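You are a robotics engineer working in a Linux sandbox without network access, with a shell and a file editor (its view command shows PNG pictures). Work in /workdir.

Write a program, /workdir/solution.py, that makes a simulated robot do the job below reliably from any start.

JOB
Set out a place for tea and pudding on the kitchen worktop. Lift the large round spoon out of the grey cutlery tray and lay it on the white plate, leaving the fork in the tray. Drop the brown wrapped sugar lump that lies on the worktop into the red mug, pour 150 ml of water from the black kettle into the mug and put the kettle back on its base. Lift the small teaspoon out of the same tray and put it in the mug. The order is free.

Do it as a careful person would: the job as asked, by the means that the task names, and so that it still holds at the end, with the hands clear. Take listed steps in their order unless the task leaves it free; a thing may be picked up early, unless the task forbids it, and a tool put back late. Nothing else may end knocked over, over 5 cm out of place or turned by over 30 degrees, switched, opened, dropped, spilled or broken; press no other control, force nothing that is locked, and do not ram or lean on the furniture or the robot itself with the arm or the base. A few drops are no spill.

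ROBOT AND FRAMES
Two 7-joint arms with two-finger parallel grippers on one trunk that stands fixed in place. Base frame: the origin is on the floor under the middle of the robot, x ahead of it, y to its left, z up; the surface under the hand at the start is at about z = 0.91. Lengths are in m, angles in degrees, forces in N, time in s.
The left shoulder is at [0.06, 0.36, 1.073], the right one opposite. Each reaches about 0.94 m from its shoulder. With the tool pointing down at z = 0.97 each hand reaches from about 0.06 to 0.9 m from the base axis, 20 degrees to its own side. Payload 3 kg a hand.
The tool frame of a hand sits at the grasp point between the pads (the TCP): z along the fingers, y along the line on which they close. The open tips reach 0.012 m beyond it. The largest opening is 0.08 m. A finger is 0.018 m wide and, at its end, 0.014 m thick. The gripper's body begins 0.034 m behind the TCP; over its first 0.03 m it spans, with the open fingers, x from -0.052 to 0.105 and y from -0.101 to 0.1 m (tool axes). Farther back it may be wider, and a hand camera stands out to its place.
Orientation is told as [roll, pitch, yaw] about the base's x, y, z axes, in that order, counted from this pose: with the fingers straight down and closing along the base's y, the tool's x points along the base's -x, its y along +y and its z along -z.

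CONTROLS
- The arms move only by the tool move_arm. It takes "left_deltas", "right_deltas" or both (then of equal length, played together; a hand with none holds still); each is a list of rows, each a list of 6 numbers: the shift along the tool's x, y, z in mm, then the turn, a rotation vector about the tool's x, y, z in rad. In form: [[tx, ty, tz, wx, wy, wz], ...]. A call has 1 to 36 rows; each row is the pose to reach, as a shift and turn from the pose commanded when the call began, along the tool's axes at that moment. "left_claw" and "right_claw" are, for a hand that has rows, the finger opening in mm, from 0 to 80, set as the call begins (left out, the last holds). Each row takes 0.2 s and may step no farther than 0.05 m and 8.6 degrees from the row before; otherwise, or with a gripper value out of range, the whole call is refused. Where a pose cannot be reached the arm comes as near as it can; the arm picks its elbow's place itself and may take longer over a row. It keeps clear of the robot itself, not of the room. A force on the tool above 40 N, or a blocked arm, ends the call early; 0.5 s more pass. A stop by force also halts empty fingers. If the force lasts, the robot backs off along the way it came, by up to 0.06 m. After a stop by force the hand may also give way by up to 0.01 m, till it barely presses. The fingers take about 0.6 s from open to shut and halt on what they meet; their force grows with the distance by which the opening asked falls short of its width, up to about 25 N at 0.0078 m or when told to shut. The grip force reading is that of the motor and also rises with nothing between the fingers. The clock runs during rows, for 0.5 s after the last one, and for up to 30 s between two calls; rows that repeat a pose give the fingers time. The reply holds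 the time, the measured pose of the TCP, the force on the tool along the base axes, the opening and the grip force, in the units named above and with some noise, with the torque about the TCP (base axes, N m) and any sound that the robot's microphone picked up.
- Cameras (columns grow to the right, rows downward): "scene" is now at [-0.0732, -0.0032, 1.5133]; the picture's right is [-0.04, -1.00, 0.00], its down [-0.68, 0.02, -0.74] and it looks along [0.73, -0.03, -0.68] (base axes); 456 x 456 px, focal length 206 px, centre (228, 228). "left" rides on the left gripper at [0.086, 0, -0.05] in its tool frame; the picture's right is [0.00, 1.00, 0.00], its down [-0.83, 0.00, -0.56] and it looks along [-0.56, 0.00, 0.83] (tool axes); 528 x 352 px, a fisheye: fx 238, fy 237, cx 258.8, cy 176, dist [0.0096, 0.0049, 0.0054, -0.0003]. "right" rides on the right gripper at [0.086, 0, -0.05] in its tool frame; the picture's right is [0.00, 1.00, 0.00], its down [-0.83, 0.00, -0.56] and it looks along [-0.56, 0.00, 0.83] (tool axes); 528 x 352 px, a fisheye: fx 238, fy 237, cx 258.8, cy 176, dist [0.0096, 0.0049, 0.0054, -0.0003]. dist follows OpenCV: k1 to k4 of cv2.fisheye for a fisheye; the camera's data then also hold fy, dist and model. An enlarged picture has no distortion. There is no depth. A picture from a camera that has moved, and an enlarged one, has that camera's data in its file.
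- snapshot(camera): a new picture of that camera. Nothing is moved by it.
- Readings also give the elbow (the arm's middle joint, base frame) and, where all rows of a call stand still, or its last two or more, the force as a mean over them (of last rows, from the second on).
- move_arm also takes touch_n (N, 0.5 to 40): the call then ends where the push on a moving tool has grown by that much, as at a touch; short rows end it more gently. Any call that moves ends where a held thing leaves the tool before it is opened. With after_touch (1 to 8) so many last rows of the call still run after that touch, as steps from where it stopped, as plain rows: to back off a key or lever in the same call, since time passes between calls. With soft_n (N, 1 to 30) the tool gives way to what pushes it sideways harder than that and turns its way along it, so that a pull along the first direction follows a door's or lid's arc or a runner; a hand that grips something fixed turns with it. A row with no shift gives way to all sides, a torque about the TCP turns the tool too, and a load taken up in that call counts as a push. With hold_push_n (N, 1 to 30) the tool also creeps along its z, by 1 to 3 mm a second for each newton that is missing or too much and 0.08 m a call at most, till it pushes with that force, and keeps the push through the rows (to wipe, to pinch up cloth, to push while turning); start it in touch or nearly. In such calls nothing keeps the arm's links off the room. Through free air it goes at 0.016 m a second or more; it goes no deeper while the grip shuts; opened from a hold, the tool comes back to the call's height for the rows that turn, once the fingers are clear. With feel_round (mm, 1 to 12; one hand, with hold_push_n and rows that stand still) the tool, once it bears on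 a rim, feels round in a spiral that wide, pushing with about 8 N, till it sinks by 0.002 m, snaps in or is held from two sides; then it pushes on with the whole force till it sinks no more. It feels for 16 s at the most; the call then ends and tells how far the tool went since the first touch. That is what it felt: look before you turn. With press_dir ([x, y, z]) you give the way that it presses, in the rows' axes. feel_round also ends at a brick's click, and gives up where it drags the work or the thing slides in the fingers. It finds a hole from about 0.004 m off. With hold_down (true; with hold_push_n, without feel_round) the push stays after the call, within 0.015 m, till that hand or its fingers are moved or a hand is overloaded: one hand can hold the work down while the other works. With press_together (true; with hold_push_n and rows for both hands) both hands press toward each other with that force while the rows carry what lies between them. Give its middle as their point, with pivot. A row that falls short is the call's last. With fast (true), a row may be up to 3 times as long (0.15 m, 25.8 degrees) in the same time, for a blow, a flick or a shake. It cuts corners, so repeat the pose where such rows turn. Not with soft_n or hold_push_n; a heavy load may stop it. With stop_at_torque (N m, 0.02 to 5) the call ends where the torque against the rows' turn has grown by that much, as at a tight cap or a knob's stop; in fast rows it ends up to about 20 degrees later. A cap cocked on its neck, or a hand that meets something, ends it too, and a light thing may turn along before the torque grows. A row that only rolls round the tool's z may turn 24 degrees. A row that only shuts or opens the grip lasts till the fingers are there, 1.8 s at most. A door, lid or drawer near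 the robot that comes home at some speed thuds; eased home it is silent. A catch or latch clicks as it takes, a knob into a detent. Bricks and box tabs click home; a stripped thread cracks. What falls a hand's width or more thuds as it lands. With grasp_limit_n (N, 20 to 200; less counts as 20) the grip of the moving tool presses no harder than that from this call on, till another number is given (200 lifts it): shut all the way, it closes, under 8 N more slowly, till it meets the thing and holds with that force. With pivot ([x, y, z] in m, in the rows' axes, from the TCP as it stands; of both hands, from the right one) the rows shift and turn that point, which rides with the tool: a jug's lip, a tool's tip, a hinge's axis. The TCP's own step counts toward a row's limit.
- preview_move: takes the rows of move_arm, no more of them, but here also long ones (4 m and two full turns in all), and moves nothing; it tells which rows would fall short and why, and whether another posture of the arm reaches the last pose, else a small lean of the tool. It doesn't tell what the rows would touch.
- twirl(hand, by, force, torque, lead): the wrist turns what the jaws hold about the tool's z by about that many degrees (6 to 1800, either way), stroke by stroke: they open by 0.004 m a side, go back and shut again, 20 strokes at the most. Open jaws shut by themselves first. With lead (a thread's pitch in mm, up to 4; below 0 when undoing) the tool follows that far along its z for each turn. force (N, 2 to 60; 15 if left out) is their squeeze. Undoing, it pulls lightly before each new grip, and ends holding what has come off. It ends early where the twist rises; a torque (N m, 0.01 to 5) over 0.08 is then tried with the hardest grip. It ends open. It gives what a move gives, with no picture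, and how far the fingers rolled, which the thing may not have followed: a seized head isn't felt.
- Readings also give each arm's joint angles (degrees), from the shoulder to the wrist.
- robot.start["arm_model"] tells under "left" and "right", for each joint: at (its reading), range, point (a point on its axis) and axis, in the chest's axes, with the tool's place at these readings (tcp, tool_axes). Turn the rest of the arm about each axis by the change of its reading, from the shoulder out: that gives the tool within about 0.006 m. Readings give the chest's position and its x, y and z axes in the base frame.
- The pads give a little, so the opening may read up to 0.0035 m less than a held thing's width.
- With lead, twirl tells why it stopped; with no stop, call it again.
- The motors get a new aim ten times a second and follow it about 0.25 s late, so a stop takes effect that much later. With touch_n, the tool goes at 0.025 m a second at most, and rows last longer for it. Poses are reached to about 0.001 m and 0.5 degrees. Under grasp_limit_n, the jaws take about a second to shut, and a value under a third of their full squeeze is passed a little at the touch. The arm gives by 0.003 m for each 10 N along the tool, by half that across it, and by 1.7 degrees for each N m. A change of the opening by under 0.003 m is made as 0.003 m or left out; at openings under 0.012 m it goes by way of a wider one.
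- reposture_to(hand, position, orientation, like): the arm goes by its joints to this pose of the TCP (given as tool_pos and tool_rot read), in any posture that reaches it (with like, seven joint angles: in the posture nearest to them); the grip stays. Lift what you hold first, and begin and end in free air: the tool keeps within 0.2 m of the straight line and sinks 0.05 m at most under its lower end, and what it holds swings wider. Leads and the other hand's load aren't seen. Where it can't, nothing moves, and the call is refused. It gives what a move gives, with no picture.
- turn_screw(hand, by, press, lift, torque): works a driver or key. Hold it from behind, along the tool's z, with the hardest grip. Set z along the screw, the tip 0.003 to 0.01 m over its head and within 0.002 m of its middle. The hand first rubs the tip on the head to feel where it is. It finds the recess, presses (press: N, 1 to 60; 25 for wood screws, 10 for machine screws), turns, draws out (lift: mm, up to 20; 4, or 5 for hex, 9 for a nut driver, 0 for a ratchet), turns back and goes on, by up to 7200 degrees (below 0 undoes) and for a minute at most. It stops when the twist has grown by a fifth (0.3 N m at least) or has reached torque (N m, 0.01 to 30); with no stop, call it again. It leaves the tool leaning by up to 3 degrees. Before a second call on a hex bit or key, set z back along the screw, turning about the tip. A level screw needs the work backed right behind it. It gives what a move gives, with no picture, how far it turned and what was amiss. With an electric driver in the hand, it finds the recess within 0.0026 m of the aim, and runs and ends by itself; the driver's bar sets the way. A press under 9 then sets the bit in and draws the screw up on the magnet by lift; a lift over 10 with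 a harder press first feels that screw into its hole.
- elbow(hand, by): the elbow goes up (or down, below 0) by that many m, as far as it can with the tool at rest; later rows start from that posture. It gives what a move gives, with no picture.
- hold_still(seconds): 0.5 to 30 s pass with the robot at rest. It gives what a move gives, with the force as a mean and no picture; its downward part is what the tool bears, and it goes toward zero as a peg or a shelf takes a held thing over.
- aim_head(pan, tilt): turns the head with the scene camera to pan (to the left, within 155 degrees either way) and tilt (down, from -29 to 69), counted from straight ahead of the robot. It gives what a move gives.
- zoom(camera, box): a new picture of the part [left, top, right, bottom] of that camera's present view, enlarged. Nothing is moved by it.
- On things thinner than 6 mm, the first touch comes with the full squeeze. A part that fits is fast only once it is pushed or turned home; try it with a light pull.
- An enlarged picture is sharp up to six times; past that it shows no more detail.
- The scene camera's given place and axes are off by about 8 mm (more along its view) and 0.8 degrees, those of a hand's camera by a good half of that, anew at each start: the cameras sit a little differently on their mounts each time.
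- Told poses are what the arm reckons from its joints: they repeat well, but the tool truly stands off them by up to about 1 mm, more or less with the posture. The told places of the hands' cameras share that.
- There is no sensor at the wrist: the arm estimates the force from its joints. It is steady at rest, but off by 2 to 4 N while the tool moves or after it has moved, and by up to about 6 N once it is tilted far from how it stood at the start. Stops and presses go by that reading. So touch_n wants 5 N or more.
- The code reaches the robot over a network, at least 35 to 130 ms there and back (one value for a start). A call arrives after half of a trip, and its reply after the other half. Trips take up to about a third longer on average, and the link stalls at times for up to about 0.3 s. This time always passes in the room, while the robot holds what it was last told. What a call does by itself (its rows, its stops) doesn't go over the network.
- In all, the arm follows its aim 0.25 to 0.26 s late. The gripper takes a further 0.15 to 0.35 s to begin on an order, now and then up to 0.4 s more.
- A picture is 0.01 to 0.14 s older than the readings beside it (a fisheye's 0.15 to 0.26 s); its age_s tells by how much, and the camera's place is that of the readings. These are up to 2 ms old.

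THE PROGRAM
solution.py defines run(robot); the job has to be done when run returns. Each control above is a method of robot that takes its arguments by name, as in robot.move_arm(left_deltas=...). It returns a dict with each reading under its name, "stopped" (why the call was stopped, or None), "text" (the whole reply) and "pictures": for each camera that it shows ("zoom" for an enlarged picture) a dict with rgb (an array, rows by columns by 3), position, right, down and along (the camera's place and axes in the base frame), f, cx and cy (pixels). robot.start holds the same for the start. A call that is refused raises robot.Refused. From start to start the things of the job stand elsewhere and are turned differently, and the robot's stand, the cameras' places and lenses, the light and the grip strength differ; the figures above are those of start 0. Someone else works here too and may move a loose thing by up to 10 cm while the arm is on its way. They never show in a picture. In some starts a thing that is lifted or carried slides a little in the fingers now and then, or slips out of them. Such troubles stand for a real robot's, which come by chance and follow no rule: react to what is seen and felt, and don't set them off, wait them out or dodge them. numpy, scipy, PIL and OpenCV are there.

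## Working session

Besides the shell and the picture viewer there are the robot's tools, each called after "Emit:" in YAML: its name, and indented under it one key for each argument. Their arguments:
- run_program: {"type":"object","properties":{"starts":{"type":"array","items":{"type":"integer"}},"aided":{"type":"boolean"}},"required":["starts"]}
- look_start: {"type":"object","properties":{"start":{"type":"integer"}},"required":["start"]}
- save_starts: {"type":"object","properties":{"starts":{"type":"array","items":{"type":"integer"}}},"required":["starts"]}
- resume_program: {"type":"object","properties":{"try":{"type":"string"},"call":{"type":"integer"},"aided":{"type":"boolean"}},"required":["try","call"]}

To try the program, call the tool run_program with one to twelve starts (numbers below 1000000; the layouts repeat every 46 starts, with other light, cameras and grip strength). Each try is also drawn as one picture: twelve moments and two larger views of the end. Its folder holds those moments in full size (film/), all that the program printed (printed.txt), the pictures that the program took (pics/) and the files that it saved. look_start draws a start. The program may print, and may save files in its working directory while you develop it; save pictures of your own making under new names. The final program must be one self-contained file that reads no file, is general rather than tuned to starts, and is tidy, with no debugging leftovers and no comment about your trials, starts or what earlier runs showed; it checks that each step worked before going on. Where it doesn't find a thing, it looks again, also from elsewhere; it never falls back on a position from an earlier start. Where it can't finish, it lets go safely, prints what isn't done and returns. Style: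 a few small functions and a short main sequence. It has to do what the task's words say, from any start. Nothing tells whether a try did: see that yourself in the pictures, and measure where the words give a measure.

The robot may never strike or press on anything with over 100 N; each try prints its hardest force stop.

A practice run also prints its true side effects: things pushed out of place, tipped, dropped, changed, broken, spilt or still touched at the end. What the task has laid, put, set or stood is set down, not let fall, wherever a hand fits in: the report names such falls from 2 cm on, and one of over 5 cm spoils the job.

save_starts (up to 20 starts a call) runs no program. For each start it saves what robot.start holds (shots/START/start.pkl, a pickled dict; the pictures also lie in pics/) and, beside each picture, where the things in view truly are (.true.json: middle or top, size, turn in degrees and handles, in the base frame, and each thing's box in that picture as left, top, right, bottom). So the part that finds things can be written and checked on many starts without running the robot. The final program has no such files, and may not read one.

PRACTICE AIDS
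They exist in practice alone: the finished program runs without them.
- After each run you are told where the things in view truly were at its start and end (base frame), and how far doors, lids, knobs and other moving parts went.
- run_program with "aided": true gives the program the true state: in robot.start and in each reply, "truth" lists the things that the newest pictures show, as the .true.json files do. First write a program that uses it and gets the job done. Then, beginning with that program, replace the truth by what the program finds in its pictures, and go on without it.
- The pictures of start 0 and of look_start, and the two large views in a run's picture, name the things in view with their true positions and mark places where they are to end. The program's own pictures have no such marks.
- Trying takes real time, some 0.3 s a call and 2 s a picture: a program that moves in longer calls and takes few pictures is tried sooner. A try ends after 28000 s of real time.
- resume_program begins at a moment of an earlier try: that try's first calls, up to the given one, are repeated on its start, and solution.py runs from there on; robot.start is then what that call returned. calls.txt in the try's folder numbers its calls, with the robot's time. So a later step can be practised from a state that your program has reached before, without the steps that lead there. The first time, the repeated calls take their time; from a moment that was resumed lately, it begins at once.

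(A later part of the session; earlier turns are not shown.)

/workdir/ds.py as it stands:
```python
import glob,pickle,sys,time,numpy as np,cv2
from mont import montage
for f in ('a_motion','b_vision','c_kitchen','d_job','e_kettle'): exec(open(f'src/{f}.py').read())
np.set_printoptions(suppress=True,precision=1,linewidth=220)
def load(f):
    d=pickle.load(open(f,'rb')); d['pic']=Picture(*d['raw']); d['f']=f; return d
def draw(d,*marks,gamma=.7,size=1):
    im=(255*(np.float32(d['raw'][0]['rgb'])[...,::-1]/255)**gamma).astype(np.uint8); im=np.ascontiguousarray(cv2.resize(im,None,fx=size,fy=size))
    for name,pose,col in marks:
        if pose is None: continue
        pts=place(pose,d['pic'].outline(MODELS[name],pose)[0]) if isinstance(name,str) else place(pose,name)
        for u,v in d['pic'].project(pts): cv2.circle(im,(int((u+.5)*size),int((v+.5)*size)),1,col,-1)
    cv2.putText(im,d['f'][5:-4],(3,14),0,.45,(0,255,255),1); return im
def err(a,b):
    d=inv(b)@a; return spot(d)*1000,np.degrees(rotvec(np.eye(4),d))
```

Emit:
run_program:
  starts: [346,347,348,349,350,351,352,353,354,355,356,357]

```text
start 346: the program ran to its end; ended at 517 s after 296 calls; force stops 0; side effects: none; picture: runs/063_start346/film.png
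truly, at the start (base frame, m): spoon middle [0.55, 0.175, 0.917], turned 0.0 degrees; side plate middle [0.51, -0.01, 0.921], turned 0.0 degrees; wrapped sugar lump middle [0.647, -0.319, 0.916], turned 42.0 degrees; mug middle [0.499, -0.182, 0.956], turned -25.0 degrees; kettle middle [0.816, -0.114, 1.03], turned -78.0 degrees; teaspoon middle [0.55, 0.265, 0.917], turned 0.0 degrees; kettle lid middle [0.811, -0.089, 1.136], turned to -0.0 degrees (shut 0.0, open 82.0); spoon tray middle [0.55, 0.23, 0.925], turned 90.0 degrees; fork middle [0.55, 0.315, 0.917], turned 0.0 degrees; kettle switch middle [0.73, -0.157, 0.948], turned to 0.0 degrees (shut 0.0, open 14.0)
truly, at the end (base frame, m): spoon middle [0.514, -0.002, 0.934], turned -105.0 degrees; side plate middle [0.51, -0.01, 0.921], turned 0.0 degrees; mug middle [0.499, -0.182, 0.956], turned -25.0 degrees; kettle middle [0.788, -0.067, 1.03], turned 140.0 degrees; kettle base top [0.81, -0.085, 0.927], turned 0.0 degrees; teaspoon middle [0.472, -0.175, 0.971], turned 11.0 degrees
truly, parts that move: kettle lid turns from 0 (shut) to 82 (open) degrees: -0 at the start, -0 to -0 on the way, -0 at the end; kettle switch turns from 0 (shut) to 14 (open) degrees: 0 at the start, 0 to 0 on the way, 0 at the end; cutlery drawer slides from 0 (shut) to 420 (open) mm: 0 at the start, 0 to 0 on the way, 0 at the end; dishwasher start key slides from 0 (shut) to 3 (open) mm: -0 at the start, -0 to -0 on the way, -0 at the end; portion drawer slides from 0 (shut) to 420 (open) mm: 0 at the start, 0 to 0 on the way, 0 at the end; dishwasher rinse key slides from 0 (shut) to 3 (open) mm: -0 at the start, -0 to -0 on the way, -0 at the end; dishwasher quick key slides from 0 (shut) to 3 (open) mm: -0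 at the start, -0 to -0 on the way, -0 at the end; dishwasher eco key slides from 0 (shut) to 3 (open) mm: -0 at the start, -0 to -0 on the way, -0 at the end

start 347: the program ran to its end; ended at 663 s after 363 calls; force stops 0; side effects: none; picture: runs/063_start347/film.png
truly, at the start (base frame, m): spoon middle [0.6, 0.325, 0.917], turned 0.0 degrees; side plate middle [0.56, 0.14, 0.921], turned 0.0 degrees; wrapped sugar lump middle [0.652, 0.001, 0.916], turned 5.0 degrees; mug middle [0.737, -0.217, 0.956], turned 138.0 degrees; kettle middle [0.866, 0.036, 1.03], turned -78.0 degrees; teaspoon middle [0.6, 0.415, 0.917], turned 0.0 degrees; spoon tray middle [0.6, 0.38, 0.925], turned 90.0 degrees; fork middle [0.6, 0.465, 0.917], turned 0.0 degrees; kettle lid middle [0.861, 0.061, 1.136], turned to -0.0 degrees (shut 0.0, open 82.0)
truly, at the end (base frame, m): spoon middle [0.552, 0.134, 0.934], turned 71.0 degrees; side plate middle [0.56, 0.14, 0.921], turned 0.0 degrees; mug middle [0.741, -0.213, 0.956], turned 137.0 degrees; kettle middle [0.828, 0.07, 1.03], turned 169.0 degrees; kettle base top [0.86, 0.065, 0.927], turned 0.0 degrees; teaspoon middle [0.75, -0.241, 0.987], turned 69.0 degrees
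truly, parts that move: kettle lid turns from 0 (shut) to 82 (open) degrees: -0 at the start, -0 to -0 on the way, -0 at the end; cutlery drawer slides from 0 (shut) to 420 (open) mm: 0 at the start, 0 to 0 on the way, 0 at the end; kettle switch turns from 0 (shut) to 14 (open) degrees: 0 at the start, 0 to 0 on the way, 0 at the end; portion drawer slides from 0 (shut) to 420 (open) mm: 0 at the start, 0 to 0 on the way, 0 at the end; dishwasher start key slides from 0 (shut) to 3 (open) mm: -0 at the start, -0 to -0 on the way, -0 at the end; dishwasher rinse key slides from 0 (shut) to 3 (open) mm: -0 at the start, -0 to -0 on the way, -0 at the end; dishwasher quick key slides from 0 (shut) to 3 (open) mm: -0 at the start, -0 to -0 on the way, -0 at the end; drinks cupboard door turns from 0 (shut) to 105 (open) degrees: 0 at the start, 0 to 0 on the way, 0 at the end

start 348: the program ran to its end; ended at 615 s after 342 calls; force stops 0; side effects: none; picture: runs/063_start348/film.png
truly, at the start (base frame, m): spoon middle [0.6, 0.225, 0.917], turned 0.0 degrees; side plate middle [0.512, 0.035, 0.921], turned 90.0 degrees; wrapped sugar lump middle [0.509, -0.289, 0.916], turned 48.0 degrees; mug middle [0.635, -0.143, 0.956], turned -114.0 degrees; kettle middle [0.866, -0.064, 1.03], turned -78.0 degrees; teaspoon middle [0.6, 0.315, 0.917], turned 0.0 degrees; kettle lid middle [0.861, -0.039, 1.136], turned to -0.0 degrees (shut 0.0, open 82.0); spoon tray middle [0.6, 0.28, 0.925], turned 90.0 degrees; fork middle [0.6, 0.365, 0.917], turned 0.0 degrees
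truly, at the end (base frame, m): spoon middle [0.499, 0.029, 0.934], turned 59.0 degrees; side plate middle [0.512, 0.035, 0.921], turned 90.0 degrees; mug middle [0.63, -0.141, 0.956], turned -111.0 degrees; kettle middle [0.833, -0.017, 1.03], turned 141.0 degrees; kettle base top [0.86, -0.035, 0.927], turned 0.0 degrees; teaspoon middle [0.63, -0.133, 0.971], turned 60.0 degrees; dishwasher power key middle [0.448, 0.493, 0.835], slid to -0.0 (shut 0.0, open 0.003); dishwasher eco key middle [0.448, 0.45, 0.835], slid to -0.0 (shut 0.0, open 0.003)
truly, parts that move: kettle lid turns from 0 (shut) to 82 (open) degrees: -0 at the start, -0 to -0 on the way, -0 at the end; plate cupboard door turns from 0 (shut) to 95 (open) degrees: 0 at the start, 0 to 0 on the way, 0 at the end; dishwasher power key slides from 0 (shut) to 3 (open) mm: -0 at the start, -0 to -0 on the way, -0 at the end; dishwasher eco key slides from 0 (shut) to 3 (open) mm: -0 at the start, -0 to -0 on the way, -0 at the end; kettle switch turns from 0 (shut) to 14 (open) degrees: 0 at the start, 0 to 0 on the way, 0 at the end; cutlery drawer slides from 0 (shut) to 420 (open) mm: 0 at the start, 0 to 0 on the way, 0 at the end; dishwasher start key slides from 0 (shut) to 3 (open) mm: -0 at the start, -0 to -0 on the way, -0 at the end; portion drawer slides from 0 (shut) to 420 (open) mm: 0 at the start, 0 to 0 on the way, 0 at the end

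start 349: the program ran to its end; ended at 654 s after 368 calls; force stops 0; side effects: none; picture: runs/063_start349/film.png
truly, at the start (base frame, m): spoon middle [0.45, 0.175, 0.917], turned 0.0 degrees; side plate middle [0.435, 0.0, 0.921], turned -90.0 degrees; wrapped sugar lump middle [0.497, -0.285, 0.916], turned -34.0 degrees; mug middle [0.47, -0.172, 0.956], turned -1.0 degrees; kettle middle [0.716, -0.114, 1.03], turned -78.0 degrees; teaspoon middle [0.45, 0.265, 0.917], turned 0.0 degrees; kettle lid middle [0.711, -0.089, 1.136], turned to -0.0 degrees (shut 0.0, open 82.0); spoon tray middle [0.45, 0.23, 0.925], turned 90.0 degrees; fork middle [0.45, 0.315, 0.917], turned 0.0 degrees; kettle switch middle [0.63, -0.157, 0.948], turned to 0.0 degrees (shut 0.0, open 14.0)
truly, at the end (base frame, m): spoon middle [0.438, 0.01, 0.934], turned -101.0 degrees; side plate middle [0.435, 0.0, 0.921], turned -90.0 degrees; mug middle [0.471, -0.168, 0.956], turned 4.0 degrees; kettle middle [0.68, -0.072, 1.03], turned 155.0 degrees; kettle base top [0.71, -0.085, 0.927], turned 0.0 degrees; teaspoon middle [0.445, -0.175, 0.971], turned 55.0 degrees; kettle lid middle [0.703, -0.083, 1.136], turned to -0.0 degrees (shut 0.0, open 82.0); tap lever middle [0.673, 0.576, 1.064], turned to -0.0 degrees (shut 0.0, open 28.0); dish cloth middle [0.658, 0.655, 0.997], its own corners [[0.683, 0.62, 0.944], [0.648, 0.706, 0.957], [0.629, 0.701, 0.958], [0.661, 0.614, 0.945]], 20% lying open
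truly, parts that move: kettle lid turns from 0 (shut) to 82 (open) degrees: -0 at the start, -0 to -0 on the way, -0 at the end; kettle switch turns from 0 (shut) to 14 (open) degrees: 0 at the start, 0 to 0 on the way, 0 at the end; tap lever turns from 0 (shut) to 28 (open) degrees: -0 at the start, -0 to -0 on the way, -0 at the end; cutlery drawer slides from 0 (shut) to 420 (open) mm: 0 at the start, 0 to 0 on the way, 0 at the end; portion drawer slides from 0 (shut) to 420 (open) mm: 0 at the start, 0 to 0 on the way, 0 at the end; dishwasher start key slides from 0 (shut) to 3 (open) mm: -0 at the start, -0 to -0 on the way, -0 at the end; dishwasher door turns from 0 (shut) to 89 (open) degrees: 0 at the start, 0 to 0 on the way, 0 at the end
stopped in row 26 (left hand): the held thing left the tool; the commanded pose is now the measured one

start 350: the program ran to its end; ended at 718 s after 382 calls; force stops 0; side effects: none; picture: runs/063_start350/film.png
truly, at the start (base frame, m): spoon middle [0.6, 0.225, 0.917], turned 0.0 degrees; side plate middle [0.56, 0.04, 0.921], turned 0.0 degrees; wrapped sugar lump middle [0.63, -0.258, 0.916], turned -101.0 degrees; mug middle [0.657, -0.154, 0.956], turned -152.0 degrees; kettle middle [0.866, -0.064, 1.03], turned -78.0 degrees; teaspoon middle [0.6, 0.315, 0.917], turned 0.0 degrees; spoon tray middle [0.6, 0.28, 0.925], turned 90.0 degrees; kettle lid middle [0.861, -0.039, 1.136], turned to -0.0 degrees (shut 0.0, open 82.0); fork middle [0.6, 0.365, 0.917], turned 0.0 degrees; kettle switch middle [0.78, -0.107, 0.948], turned to 0.0 degrees (shut 0.0, open 14.0)
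truly, at the end (base frame, m): spoon middle [0.564, 0.049, 0.934], turned -104.0 degrees; side plate middle [0.56, 0.04, 0.921], turned 0.0 degrees; mug middle [0.724, -0.224, 0.956], turned -149.0 degrees; kettle middle [0.832, -0.02, 1.03], turned 152.0 degrees; kettle base top [0.86, -0.035, 0.927], turned 0.0 degrees; teaspoon middle [0.739, -0.223, 0.97], turned 79.0 degrees
truly, parts that move: kettle lid turns from 0 (shut) to 82 (open) degrees: -0 at the start, -0 to -0 on the way, -0 at the end; kettle switch turns from 0 (shut) to 14 (open) degrees: 0 at the start, 0 to 0 on the way, 0 at the end; cutlery drawer slides from 0 (shut) to 420 (open) mm: 0 at the start, 0 to 0 on the way, 0 at the end; portion drawer slides from 0 (shut) to 420 (open) mm: 0 at the start, 0 to 0 on the way, 0 at the end; tap lever turns from 0 (shut) to 28 (open) degrees: -0 at the start, -0 to -0 on the way, -0 at the end; plate cupboard door turns from 0 (shut) to 95 (open) degrees: 0 at the start, 0 to 0 on the way, 0 at the end; dishwasher door turns from 0 (shut) to 89 (open) degrees: 0 at the start, 0 to 0 on the way, 0 at the end
the mug has been moved

start 351: the program ran to its end; ended at 686 s after 377 calls; force stops 0; side effects: none; picture: runs/063_start351/film.png
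truly, at the start (base frame, m): spoon middle [0.55, 0.175, 0.917], turned 0.0 degrees; side plate middle [0.481, -0.023, 0.921], turned -14.0 degrees; wrapped sugar lump middle [0.525, -0.4, 0.916], turned 63.0 degrees; mug middle [0.478, -0.234, 0.956], turned -27.0 degrees; kettle middle [0.816, -0.114, 1.03], turned -78.0 degrees; teaspoon middle [0.55, 0.265, 0.917], turned 0.0 degrees; kettle lid middle [0.811, -0.089, 1.136], turned to -0.0 degrees (shut 0.0, open 82.0); spoon tray middle [0.55, 0.23, 0.925], turned 90.0 degrees
truly, at the end (base frame, m): spoon middle [0.489, -0.012, 0.933], turned -118.0 degrees; side plate middle [0.481, -0.023, 0.921], turned -13.0 degrees; mug middle [0.478, -0.232, 0.956], turned -23.0 degrees; kettle middle [0.782, -0.067, 1.03], turned 144.0 degrees; kettle base top [0.81, -0.085, 0.927], turned 0.0 degrees; teaspoon middle [0.456, -0.232, 0.97], turned 51.0 degrees
truly, parts that move: kettle lid turns from 0 (shut) to 82 (open) degrees: -0 at the start, -0 to -0 on the way, -0 at the end; kettle switch turns from 0 (shut) to 14 (open) degrees: 0 at the start, 0 to 0 on the way, 0 at the end; cutlery drawer slides from 0 (shut) to 420 (open) mm: 0 at the start, 0 to 0 on the way, 0 at the end; portion drawer slides from 0 (shut) to 420 (open) mm: 0 at the start, 0 to 0 on the way, 0 at the end; dishwasher start key slides from 0 (shut) to 3 (open) mm: -0 at the start, -0 to -0 on the way, -0 at the end; dishwasher rinse key slides from 0 (shut) to 3 (open) mm: -0 at the start, -0 to -0 on the way, -0 at the end; dishwasher quick key slides from 0 (shut) to 3 (open) mm: -0 at the start, -0 to -0 on the way, -0 at the end; dishwasher eco key slides from 0 (shut) to 3 (open) mm: -0 at the start, -0 to -0 on the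 way, -0 at the end
the spoon has been moved

start 352: the program ran to its end; ended at 784 s after 430 calls; force stops 1, the hardest at 61 N; side effects: none; picture: runs/063_start352/film.png
truly, at the start (base frame, m): spoon middle [0.6, 0.325, 0.917], turned 0.0 degrees; side plate middle [0.57, 0.146, 0.921], turned 8.0 degrees; wrapped sugar lump middle [0.778, -0.195, 0.916], turned -36.0 degrees; mug middle [0.494, -0.253, 0.956], turned 132.0 degrees; kettle middle [0.866, 0.036, 1.03], turned -78.0 degrees; teaspoon middle [0.6, 0.415, 0.917], turned 0.0 degrees; spoon tray middle [0.6, 0.38, 0.925], turned 90.0 degrees; fork middle [0.6, 0.465, 0.917], turned 0.0 degrees; kettle lid middle [0.861, 0.061, 1.136], turned to -0.0 degrees (shut 0.0, open 82.0); kettle switch middle [0.78, -0.007, 0.948], turned to 0.0 degrees (shut 0.0, open 14.0)
truly, at the end (base frame, m): spoon middle [0.561, 0.134, 0.934], turned 74.0 degrees; side plate middle [0.57, 0.146, 0.921], turned 8.0 degrees; mug middle [0.498, -0.247, 0.956], turned 130.0 degrees; kettle middle [0.834, 0.066, 1.03], turned 177.0 degrees; kettle base top [0.861, 0.065, 0.927], turned 0.0 degrees; teaspoon middle [0.508, -0.27, 0.971], turned 67.0 degrees
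truly, parts that move: kettle lid turns from 0 (shut) to 82 (open) degrees: -0 at the start, -0 to -0 on the way, -0 at the end; kettle switch turns from 0 (shut) to 14 (open) degrees: 0 at the start, 0 to 0 on the way, 0 at the end; cutlery drawer slides from 0 (shut) to 420 (open) mm: 0 at the start, 0 to 0 on the way, 0 at the end; dishwasher start key slides from 0 (shut) to 3 (open) mm: -0 at the start, -0 to -0 on the way, -0 at the end; dishwasher rinse key slides from 0 (shut) to 3 (open) mm: -0 at the start, -0 to -0 on the way, -0 at the end; portion drawer slides from 0 (shut) to 420 (open) mm: 0 at the start, 0 to 0 on the way, 0 at the end; fridge door turns from 0 (shut) to 105 (open) degrees: 0 at the start, 0 to 0 on the way, 0 at the end; dishwasher quick key slides from 0 (shut) to 3 (open) mm: -0 at the start, -0 to -0 on the way, -0 at the end
stopped (right hand): the force on the tool passed its limit at 61 N (the readings are from after the stop); the commanded pose is now the measured one

start 353: the program ran to its end; ended at 831 s after 444 calls; force stops 0; side effects: none; picture: runs/063_start353/film.png
truly, at the start (base frame, m): spoon middle [0.4, 0.025, 0.917], turned 0.0 degrees; side plate middle [0.371, -0.214, 0.921], turned -165.0 degrees; wrapped sugar lump middle [0.543, -0.412, 0.916], turned 16.0 degrees; mug middle [0.487, -0.553, 0.956], turned 21.0 degrees; kettle middle [0.666, -0.264, 1.03], turned -78.0 degrees; teaspoon middle [0.4, 0.115, 0.917], turned 0.0 degrees; kettle lid middle [0.661, -0.239, 1.136], turned to -0.0 degrees (shut 0.0, open 82.0); kettle switch middle [0.58, -0.307, 0.948], turned to 0.0 degrees (shut 0.0, open 14.0); spoon tray middle [0.4, 0.08, 0.925], turned 90.0 degrees
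truly, at the end (base frame, m): spoon middle [0.363, -0.206, 0.934], turned -100.0 degrees; side plate middle [0.371, -0.214, 0.921], turned -165.0 degrees; mug middle [0.525, -0.509, 0.956], turned 18.0 degrees; kettle middle [0.635, -0.218, 1.03], turned 145.0 degrees; teaspoon middle [0.499, -0.51, 0.971], turned -25.0 degrees; tap lever middle [0.623, 0.426, 1.064], turned to -0.0 degrees (shut 0.0, open 28.0); dish cloth middle [0.608, 0.505, 0.997], its own corners [[0.633, 0.47, 0.944], [0.598, 0.556, 0.957], [0.579, 0.551, 0.958], [0.611, 0.464, 0.945]], 20% lying open; kettle lid middle [0.656, -0.233, 1.136], turned to -0.0 degrees (shut 0.0, open 82.0)
truly, parts that move: kettle lid turns from 0 (shut) to 82 (open) degrees: -0 at the start, -0 to -0 on the way, -0 at the end; kettle switch turns from 0 (shut) to 14 (open) degrees: 0 at the start, 0 to 0 on the way, 0 at the end; tap lever turns from 0 (shut) to 28 (open) degrees: -0 at the start, -0 to -0 on the way, -0 at the end; cutlery drawer slides from 0 (shut) to 420 (open) mm: 0 at the start, 0 to 0 on the way, 0 at the end; portion drawer slides from 0 (shut) to 420 (open) mm: 0 at the start, 0 to 0 on the way, 0 at the end; dishwasher start key slides from 0 (shut) to 3 (open) mm: -0 at the start, -0 to -0 on the way, -0 at the end; plate cupboard door turns from 0 (shut) to 95 (open) degrees: 0 at the start, 0 to 0 on the way, 0 at the end; glass cupboard door turns from 0 (shut) to 95 (open) degrees: 0 at the start, 0 to 0 on the way, 0 at the end
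the mug has been moved

start 354: the program ran to its end; ended at 598 s after 334 calls; force stops 0; side effects: none; picture: runs/063_start354/film.png
truly, at the start (base frame, m): spoon middle [0.55, 0.175, 0.917], turned 0.0 degrees; side plate middle [0.489, -0.037, 0.921], turned 131.0 degrees; wrapped sugar lump middle [0.559, -0.373, 0.916], turned 24.0 degrees; mug middle [0.456, -0.346, 0.956], turned -159.0 degrees; kettle middle [0.816, -0.114, 1.03], turned -78.0 degrees; teaspoon middle [0.55, 0.265, 0.917], turned 0.0 degrees; spoon tray middle [0.55, 0.23, 0.925], turned 90.0 degrees; fork middle [0.55, 0.315, 0.917], turned 0.0 degrees; kettle lid middle [0.811, -0.089, 1.136], turned to -0.0 degrees (shut 0.0, open 82.0)
truly, at the end (base frame, m): spoon middle [0.493, -0.029, 0.934], turned -109.0 degrees; side plate middle [0.489, -0.037, 0.921], turned 131.0 degrees; mug middle [0.458, -0.342, 0.956], turned -162.0 degrees; kettle middle [0.78, -0.075, 1.03], turned 158.0 degrees; teaspoon middle [0.469, -0.33, 0.971], turned -40.0 degrees
truly, parts that move: kettle lid turns from 0 (shut) to 82 (open) degrees: -0 at the start, -0 to -0 on the way, -0 at the end; kettle switch turns from 0 (shut) to 14 (open) degrees: 0 at the start, 0 to 0 on the way, 0 at the end; cutlery drawer slides from 0 (shut) to 420 (open) mm: 0 at the start, 0 to 0 on the way, 0 at the end; portion drawer slides from 0 (shut) to 420 (open) mm: 0 at the start, 0 to 0 on the way, 0 at the end; dishwasher start key slides from 0 (shut) to 3 (open) mm: -0 at the start, -0 to -0 on the way, -0 at the end; dishwasher rinse key slides from 0 (shut) to 3 (open) mm: -0 at the start, -0 to -0 on the way, -0 at the end; dishwasher quick key slides from 0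 (shut) to 3 (open) mm: -0 at the start, -0 to -0 on the way, -0 at the end; dishwasher eco key slides from 0 (shut) to 3 (open) mm: -0 at the start, -0 to -0 on the way, -0 at the end

start 355: the program ran to its end; ended at 621 s after 349 calls; force stops 0; side effects: none; picture: runs/063_start355/film.png
truly, at the start (base frame, m): spoon middle [0.55, 0.175, 0.917], turned 0.0 degrees; side plate middle [0.574, -0.031, 0.921], turned 174.0 degrees; wrapped sugar lump middle [0.428, -0.262, 0.916], turned 179.0 degrees; mug middle [0.657, -0.323, 0.956], turned -100.0 degrees; kettle middle [0.816, -0.114, 1.03], turned -78.0 degrees; teaspoon middle [0.55, 0.265, 0.917], turned 0.0 degrees; kettle lid middle [0.811, -0.089, 1.136], turned to -0.0 degrees (shut 0.0, open 82.0); spoon tray middle [0.55, 0.23, 0.925], turned 90.0 degrees; fork middle [0.55, 0.315, 0.917], turned 0.0 degrees
truly, at the end (base frame, m): spoon middle [0.573, -0.019, 0.934], turned -104.0 degrees; side plate middle [0.574, -0.031, 0.921], turned 174.0 degrees; mug middle [0.662, -0.326, 0.956], turned -92.0 degrees; kettle middle [0.787, -0.068, 1.03], turned 147.0 degrees
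truly, parts that move: kettle lid turns from 0 (shut) to 82 (open) degrees: -0 at the start, -0 to -0 on the way, -0 at the end; kettle switch turns from 0 (shut) to 14 (open) degrees: 0 at the start, 0 to 0 on the way, 0 at the end; cutlery drawer slides from 0 (shut) to 420 (open) mm: 0 at the start, 0 to 0 on the way, 0 at the end; portion drawer slides from 0 (shut) to 420 (open) mm: 0 at the start, 0 to 0 on the way, 0 at the end; dishwasher rinse key slides from 0 (shut) to 3 (open) mm: -0 at the start, -0 to -0 on the way, -0 at the end; dishwasher quick key slides from 0 (shut) to 3 (open) mm: -0 at the start, -0 to -0 on the way, -0 at the end; dishwasher eco key slides from 0 (shut) to 3 (open) mm: -0 at the start, -0 to -0 on the way, -0 at the end; dishwasher power key slides from 0 (shut) to 3 (open) mm: -0 at the start, -0 to -0 on the way, -0 at the end

start 356: the program ran to its end; ended at 698 s after 389 calls; force stops 0; side effects: none; picture: runs/063_start356/film.png
truly, at the start (base frame, m): spoon middle [0.6, 0.275, 0.917], turned 0.0 degrees; side plate middle [0.573, 0.067, 0.921], turned -4.0 degrees; wrapped sugar lump middle [0.485, -0.188, 0.916], turned 41.0 degrees; mug middle [0.633, -0.14, 0.956], turned -132.0 degrees; kettle middle [0.866, -0.014, 1.03], turned -78.0 degrees; teaspoon middle [0.6, 0.365, 0.917], turned 0.0 degrees
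truly, at the end (base frame, m): spoon middle [0.571, 0.054, 0.933], turned 75.0 degrees; side plate middle [0.573, 0.067, 0.921], turned -4.0 degrees; mug middle [0.628, -0.14, 0.956], turned -133.0 degrees; kettle middle [0.834, 0.032, 1.03], turned 146.0 degrees; kettle base top [0.86, 0.015, 0.927], turned 0.0 degrees; teaspoon middle [0.633, -0.133, 0.971], turned 26.0 degrees
truly, parts that move: kettle lid turns from 0 (shut) to 82 (open) degrees: -0 at the start, -0 to -0 on the way, -0 at the end; kettle switch turns from 0 (shut) to 14 (open) degrees: 0 at the start, 0 to 0 on the way, 0 at the end; cutlery drawer slides from 0 (shut) to 420 (open) mm: 0 at the start, 0 to 0 on the way, 0 at the end; portion drawer slides from 0 (shut) to 420 (open) mm: 0 at the start, 0 to 0 on the way, 0 at the end; dishwasher start key slides from 0 (shut) to 3 (open) mm: -0 at the start, -0 to -0 on the way, -0 at the end; dishwasher rinse key slides from 0 (shut) to 3 (open) mm: -0 at the start, -0 to -0 on the way, -0 at the end; dishwasher quick key slides from 0 (shut) to 3 (open) mm: -0 at the start, -0 to -0 on the way, -0 at the end; dishwasher eco key slides from 0 (shut) to 3 (open) mm: -0 at the start, -0 to -0 on the way, -0 at the end
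the sugar has been moved

start 357: the program ran to its end; ended at 741 s after 392 calls; force stops 0; side effects: none; picture: runs/063_start357/film.png
truly, at the start (base frame, m): spoon middle [0.6, 0.225, 0.917], turned 0.0 degrees; side plate middle [0.63, 0.039, 0.921], turned -15.0 degrees; wrapped sugar lump middle [0.701, -0.302, 0.916], turned 160.0 degrees; mug middle [0.601, -0.345, 0.956], turned -75.0 degrees; kettle middle [0.866, -0.064, 1.03], turned -78.0 degrees; teaspoon middle [0.6, 0.315, 0.917], turned 0.0 degrees; spoon tray middle [0.6, 0.28, 0.925], turned 90.0 degrees; fork middle [0.6, 0.365, 0.917], turned 0.0 degrees
truly, at the end (base frame, m): spoon middle [0.624, 0.043, 0.934], turned -51.0 degrees; side plate middle [0.63, 0.039, 0.921], turned -15.0 degrees; mug middle [0.603, -0.337, 0.956], turned -76.0 degrees; kettle middle [0.835, -0.02, 1.03], turned 145.0 degrees; kettle base top [0.86, -0.035, 0.927], turned 0.0 degrees; teaspoon middle [0.599, -0.33, 0.971], turned 82.0 degrees
truly, parts that move: drinks cupboard door turns from 0 (shut) to 105 (open) degrees: 0 at the start, 0 to 0 on the way, 0 at the end; kettle switch turns from 0 (shut) to 14 (open) degrees: 0 at the start, 0 to 0 on the way, 0 at the end; cutlery drawer slides from 0 (shut) to 420 (open) mm: 0 at the start, 0 to 0 on the way, 0 at the end; kettle lid turns from 0 (shut) to 82 (open) degrees: -0 at the start, -0 to -0 on the way, -0 at the end; portion drawer slides from 0 (shut) to 420 (open) mm: 0 at the start, 0 to 0 on the way, 0 at the end; dishwasher start key slides from 0 (shut) to 3 (open) mm: -0 at the start, -0 to -0 on the way, -0 at the end; tap lever turns from 0 (shut) to 28 (open) degrees: -0 at the start, -0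 to -0 on the way, -0 at the end; plate cupboard door turns from 0 (shut) to 95 (open) degrees: 0 at the start, 0 to 0 on the way, 0 at the end
the sugar has been moved
```

```bash
cd /workdir && for d in runs/063_start*; do echo "== $d"; cat $d/printed.txt; done; export OMP_NUM_THREADS=1 OPENBLAS_NUM_THREADS=1; timeout 200 python3 chk.py 063
```

```text
== runs/063_start346
== runs/063_start347
== runs/063_start348
== runs/063_start349
stopped in row 26 (left hand): the held thing left the tool; the commanded pose is now the measured one
== runs/063_start350
the mug has been moved
== runs/063_start351
the spoon has been moved
== runs/063_start352
stopped (right hand): the force on the tool passed its limit at 61 N (the readings are from after the stop); the commanded pose is now the measured one
== runs/063_start353
the mug has been moved
== runs/063_start354
== runs/063_start355
== runs/063_start356
the sugar has been moved
== runs/063_start357
the sugar has been moved
runs/063_start346 [86, 117, 139, 154] 10 dips
runs/063_start347 [77, 111, 137, 147] 9 dips
runs/063_start348 [86, 122, 139, 150] 10 dips
runs/063_start349 [79, 118, 137, 147] 10 dips
runs/063_start350 [71, 102, 130, 147] 9 dips
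runs/063_start351 [83, 113, 135, 149] 10 dips
runs/063_start352 [92, 120, 141, 149] 10 dips
runs/063_start353 [73, 107, 137, 145] 10 dips
runs/063_start354 [85, 111, 139, 149] 10 dips
runs/063_start355 [118, 133, 145, 150] 11 dips
runs/063_start356 [75, 107, 141, 150] 10 dips
runs/063_start357 [88, 120, 139, 150] 10 dips
```

View /workdir/mine/chk.png

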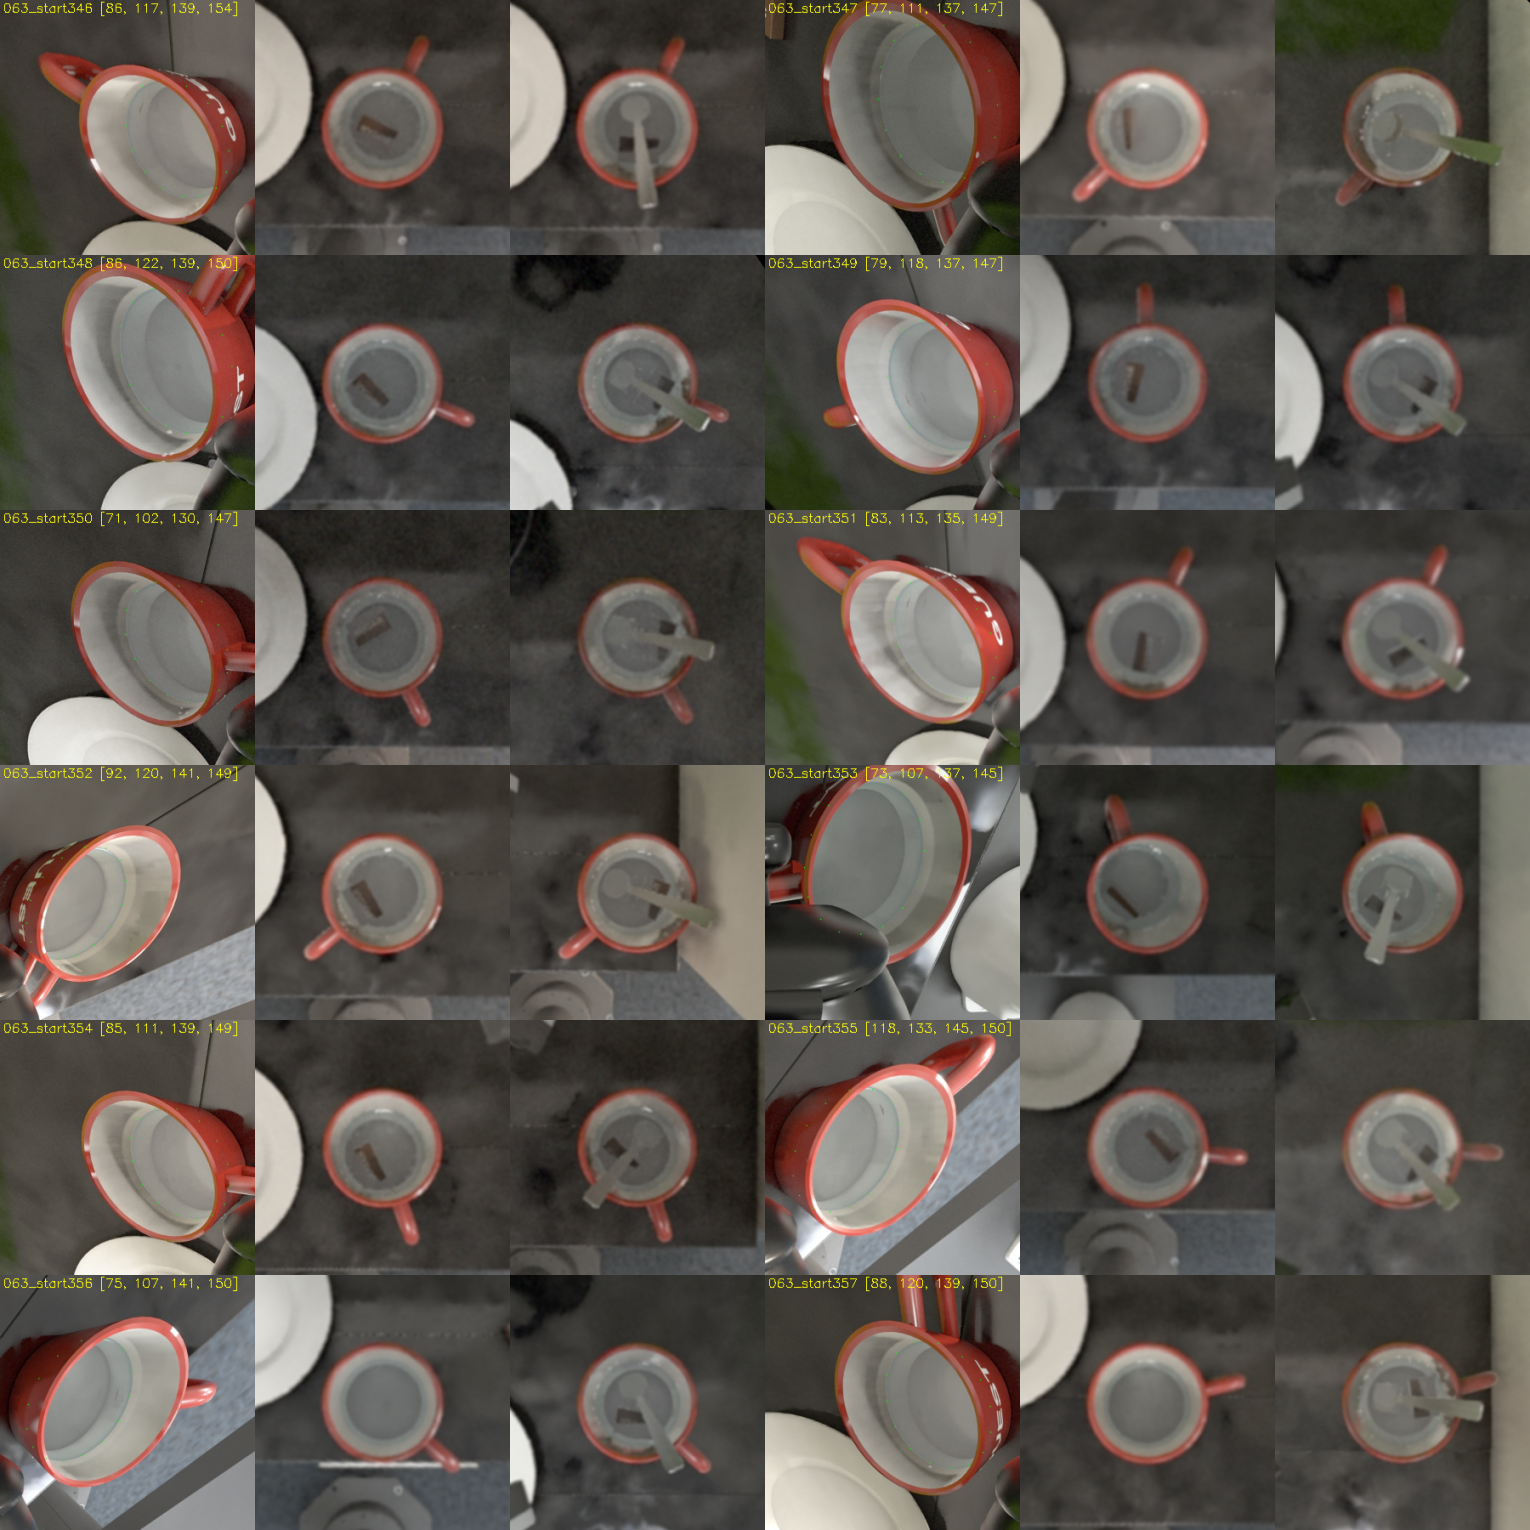

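```bash
cd /workdir && grep -n -i "force on the tool\|stopped\|left the tool" runs/063_start352/calls.txt runs/063_start349/calls.txt | cut -c1-260 | head -30; ls runs/063_start352 runs/063_start352/film; head -5 runs/063_start352/calls.txt | cut -c1-250; ls runs/063_start347/pics | tail -12
```

```text
runs/063_start352:
calls.txt
film
film.png
pics
printed.txt
solution.py

runs/063_start352/film:
00_0s.png
01_26s.png
02_50s.png
03_102s.png
04_152s.png
05_231s.png
06_273s.png
07_374s.png
08_521s.png
09_650s.png
10_696s.png
11_784s.png
1 1.9 s hold_still
2 1.9 s snapshot
3 3.0 s hold_still
4 3.0 s snapshot
5 4.1 s hold_still
375_zoom.json
375_zoom.png
379_left.json
379_left.png
384_left.json
384_left.png
387_left.json
387_left.png
394_left.json
394_left.png
402_left.json
402_left.png
```

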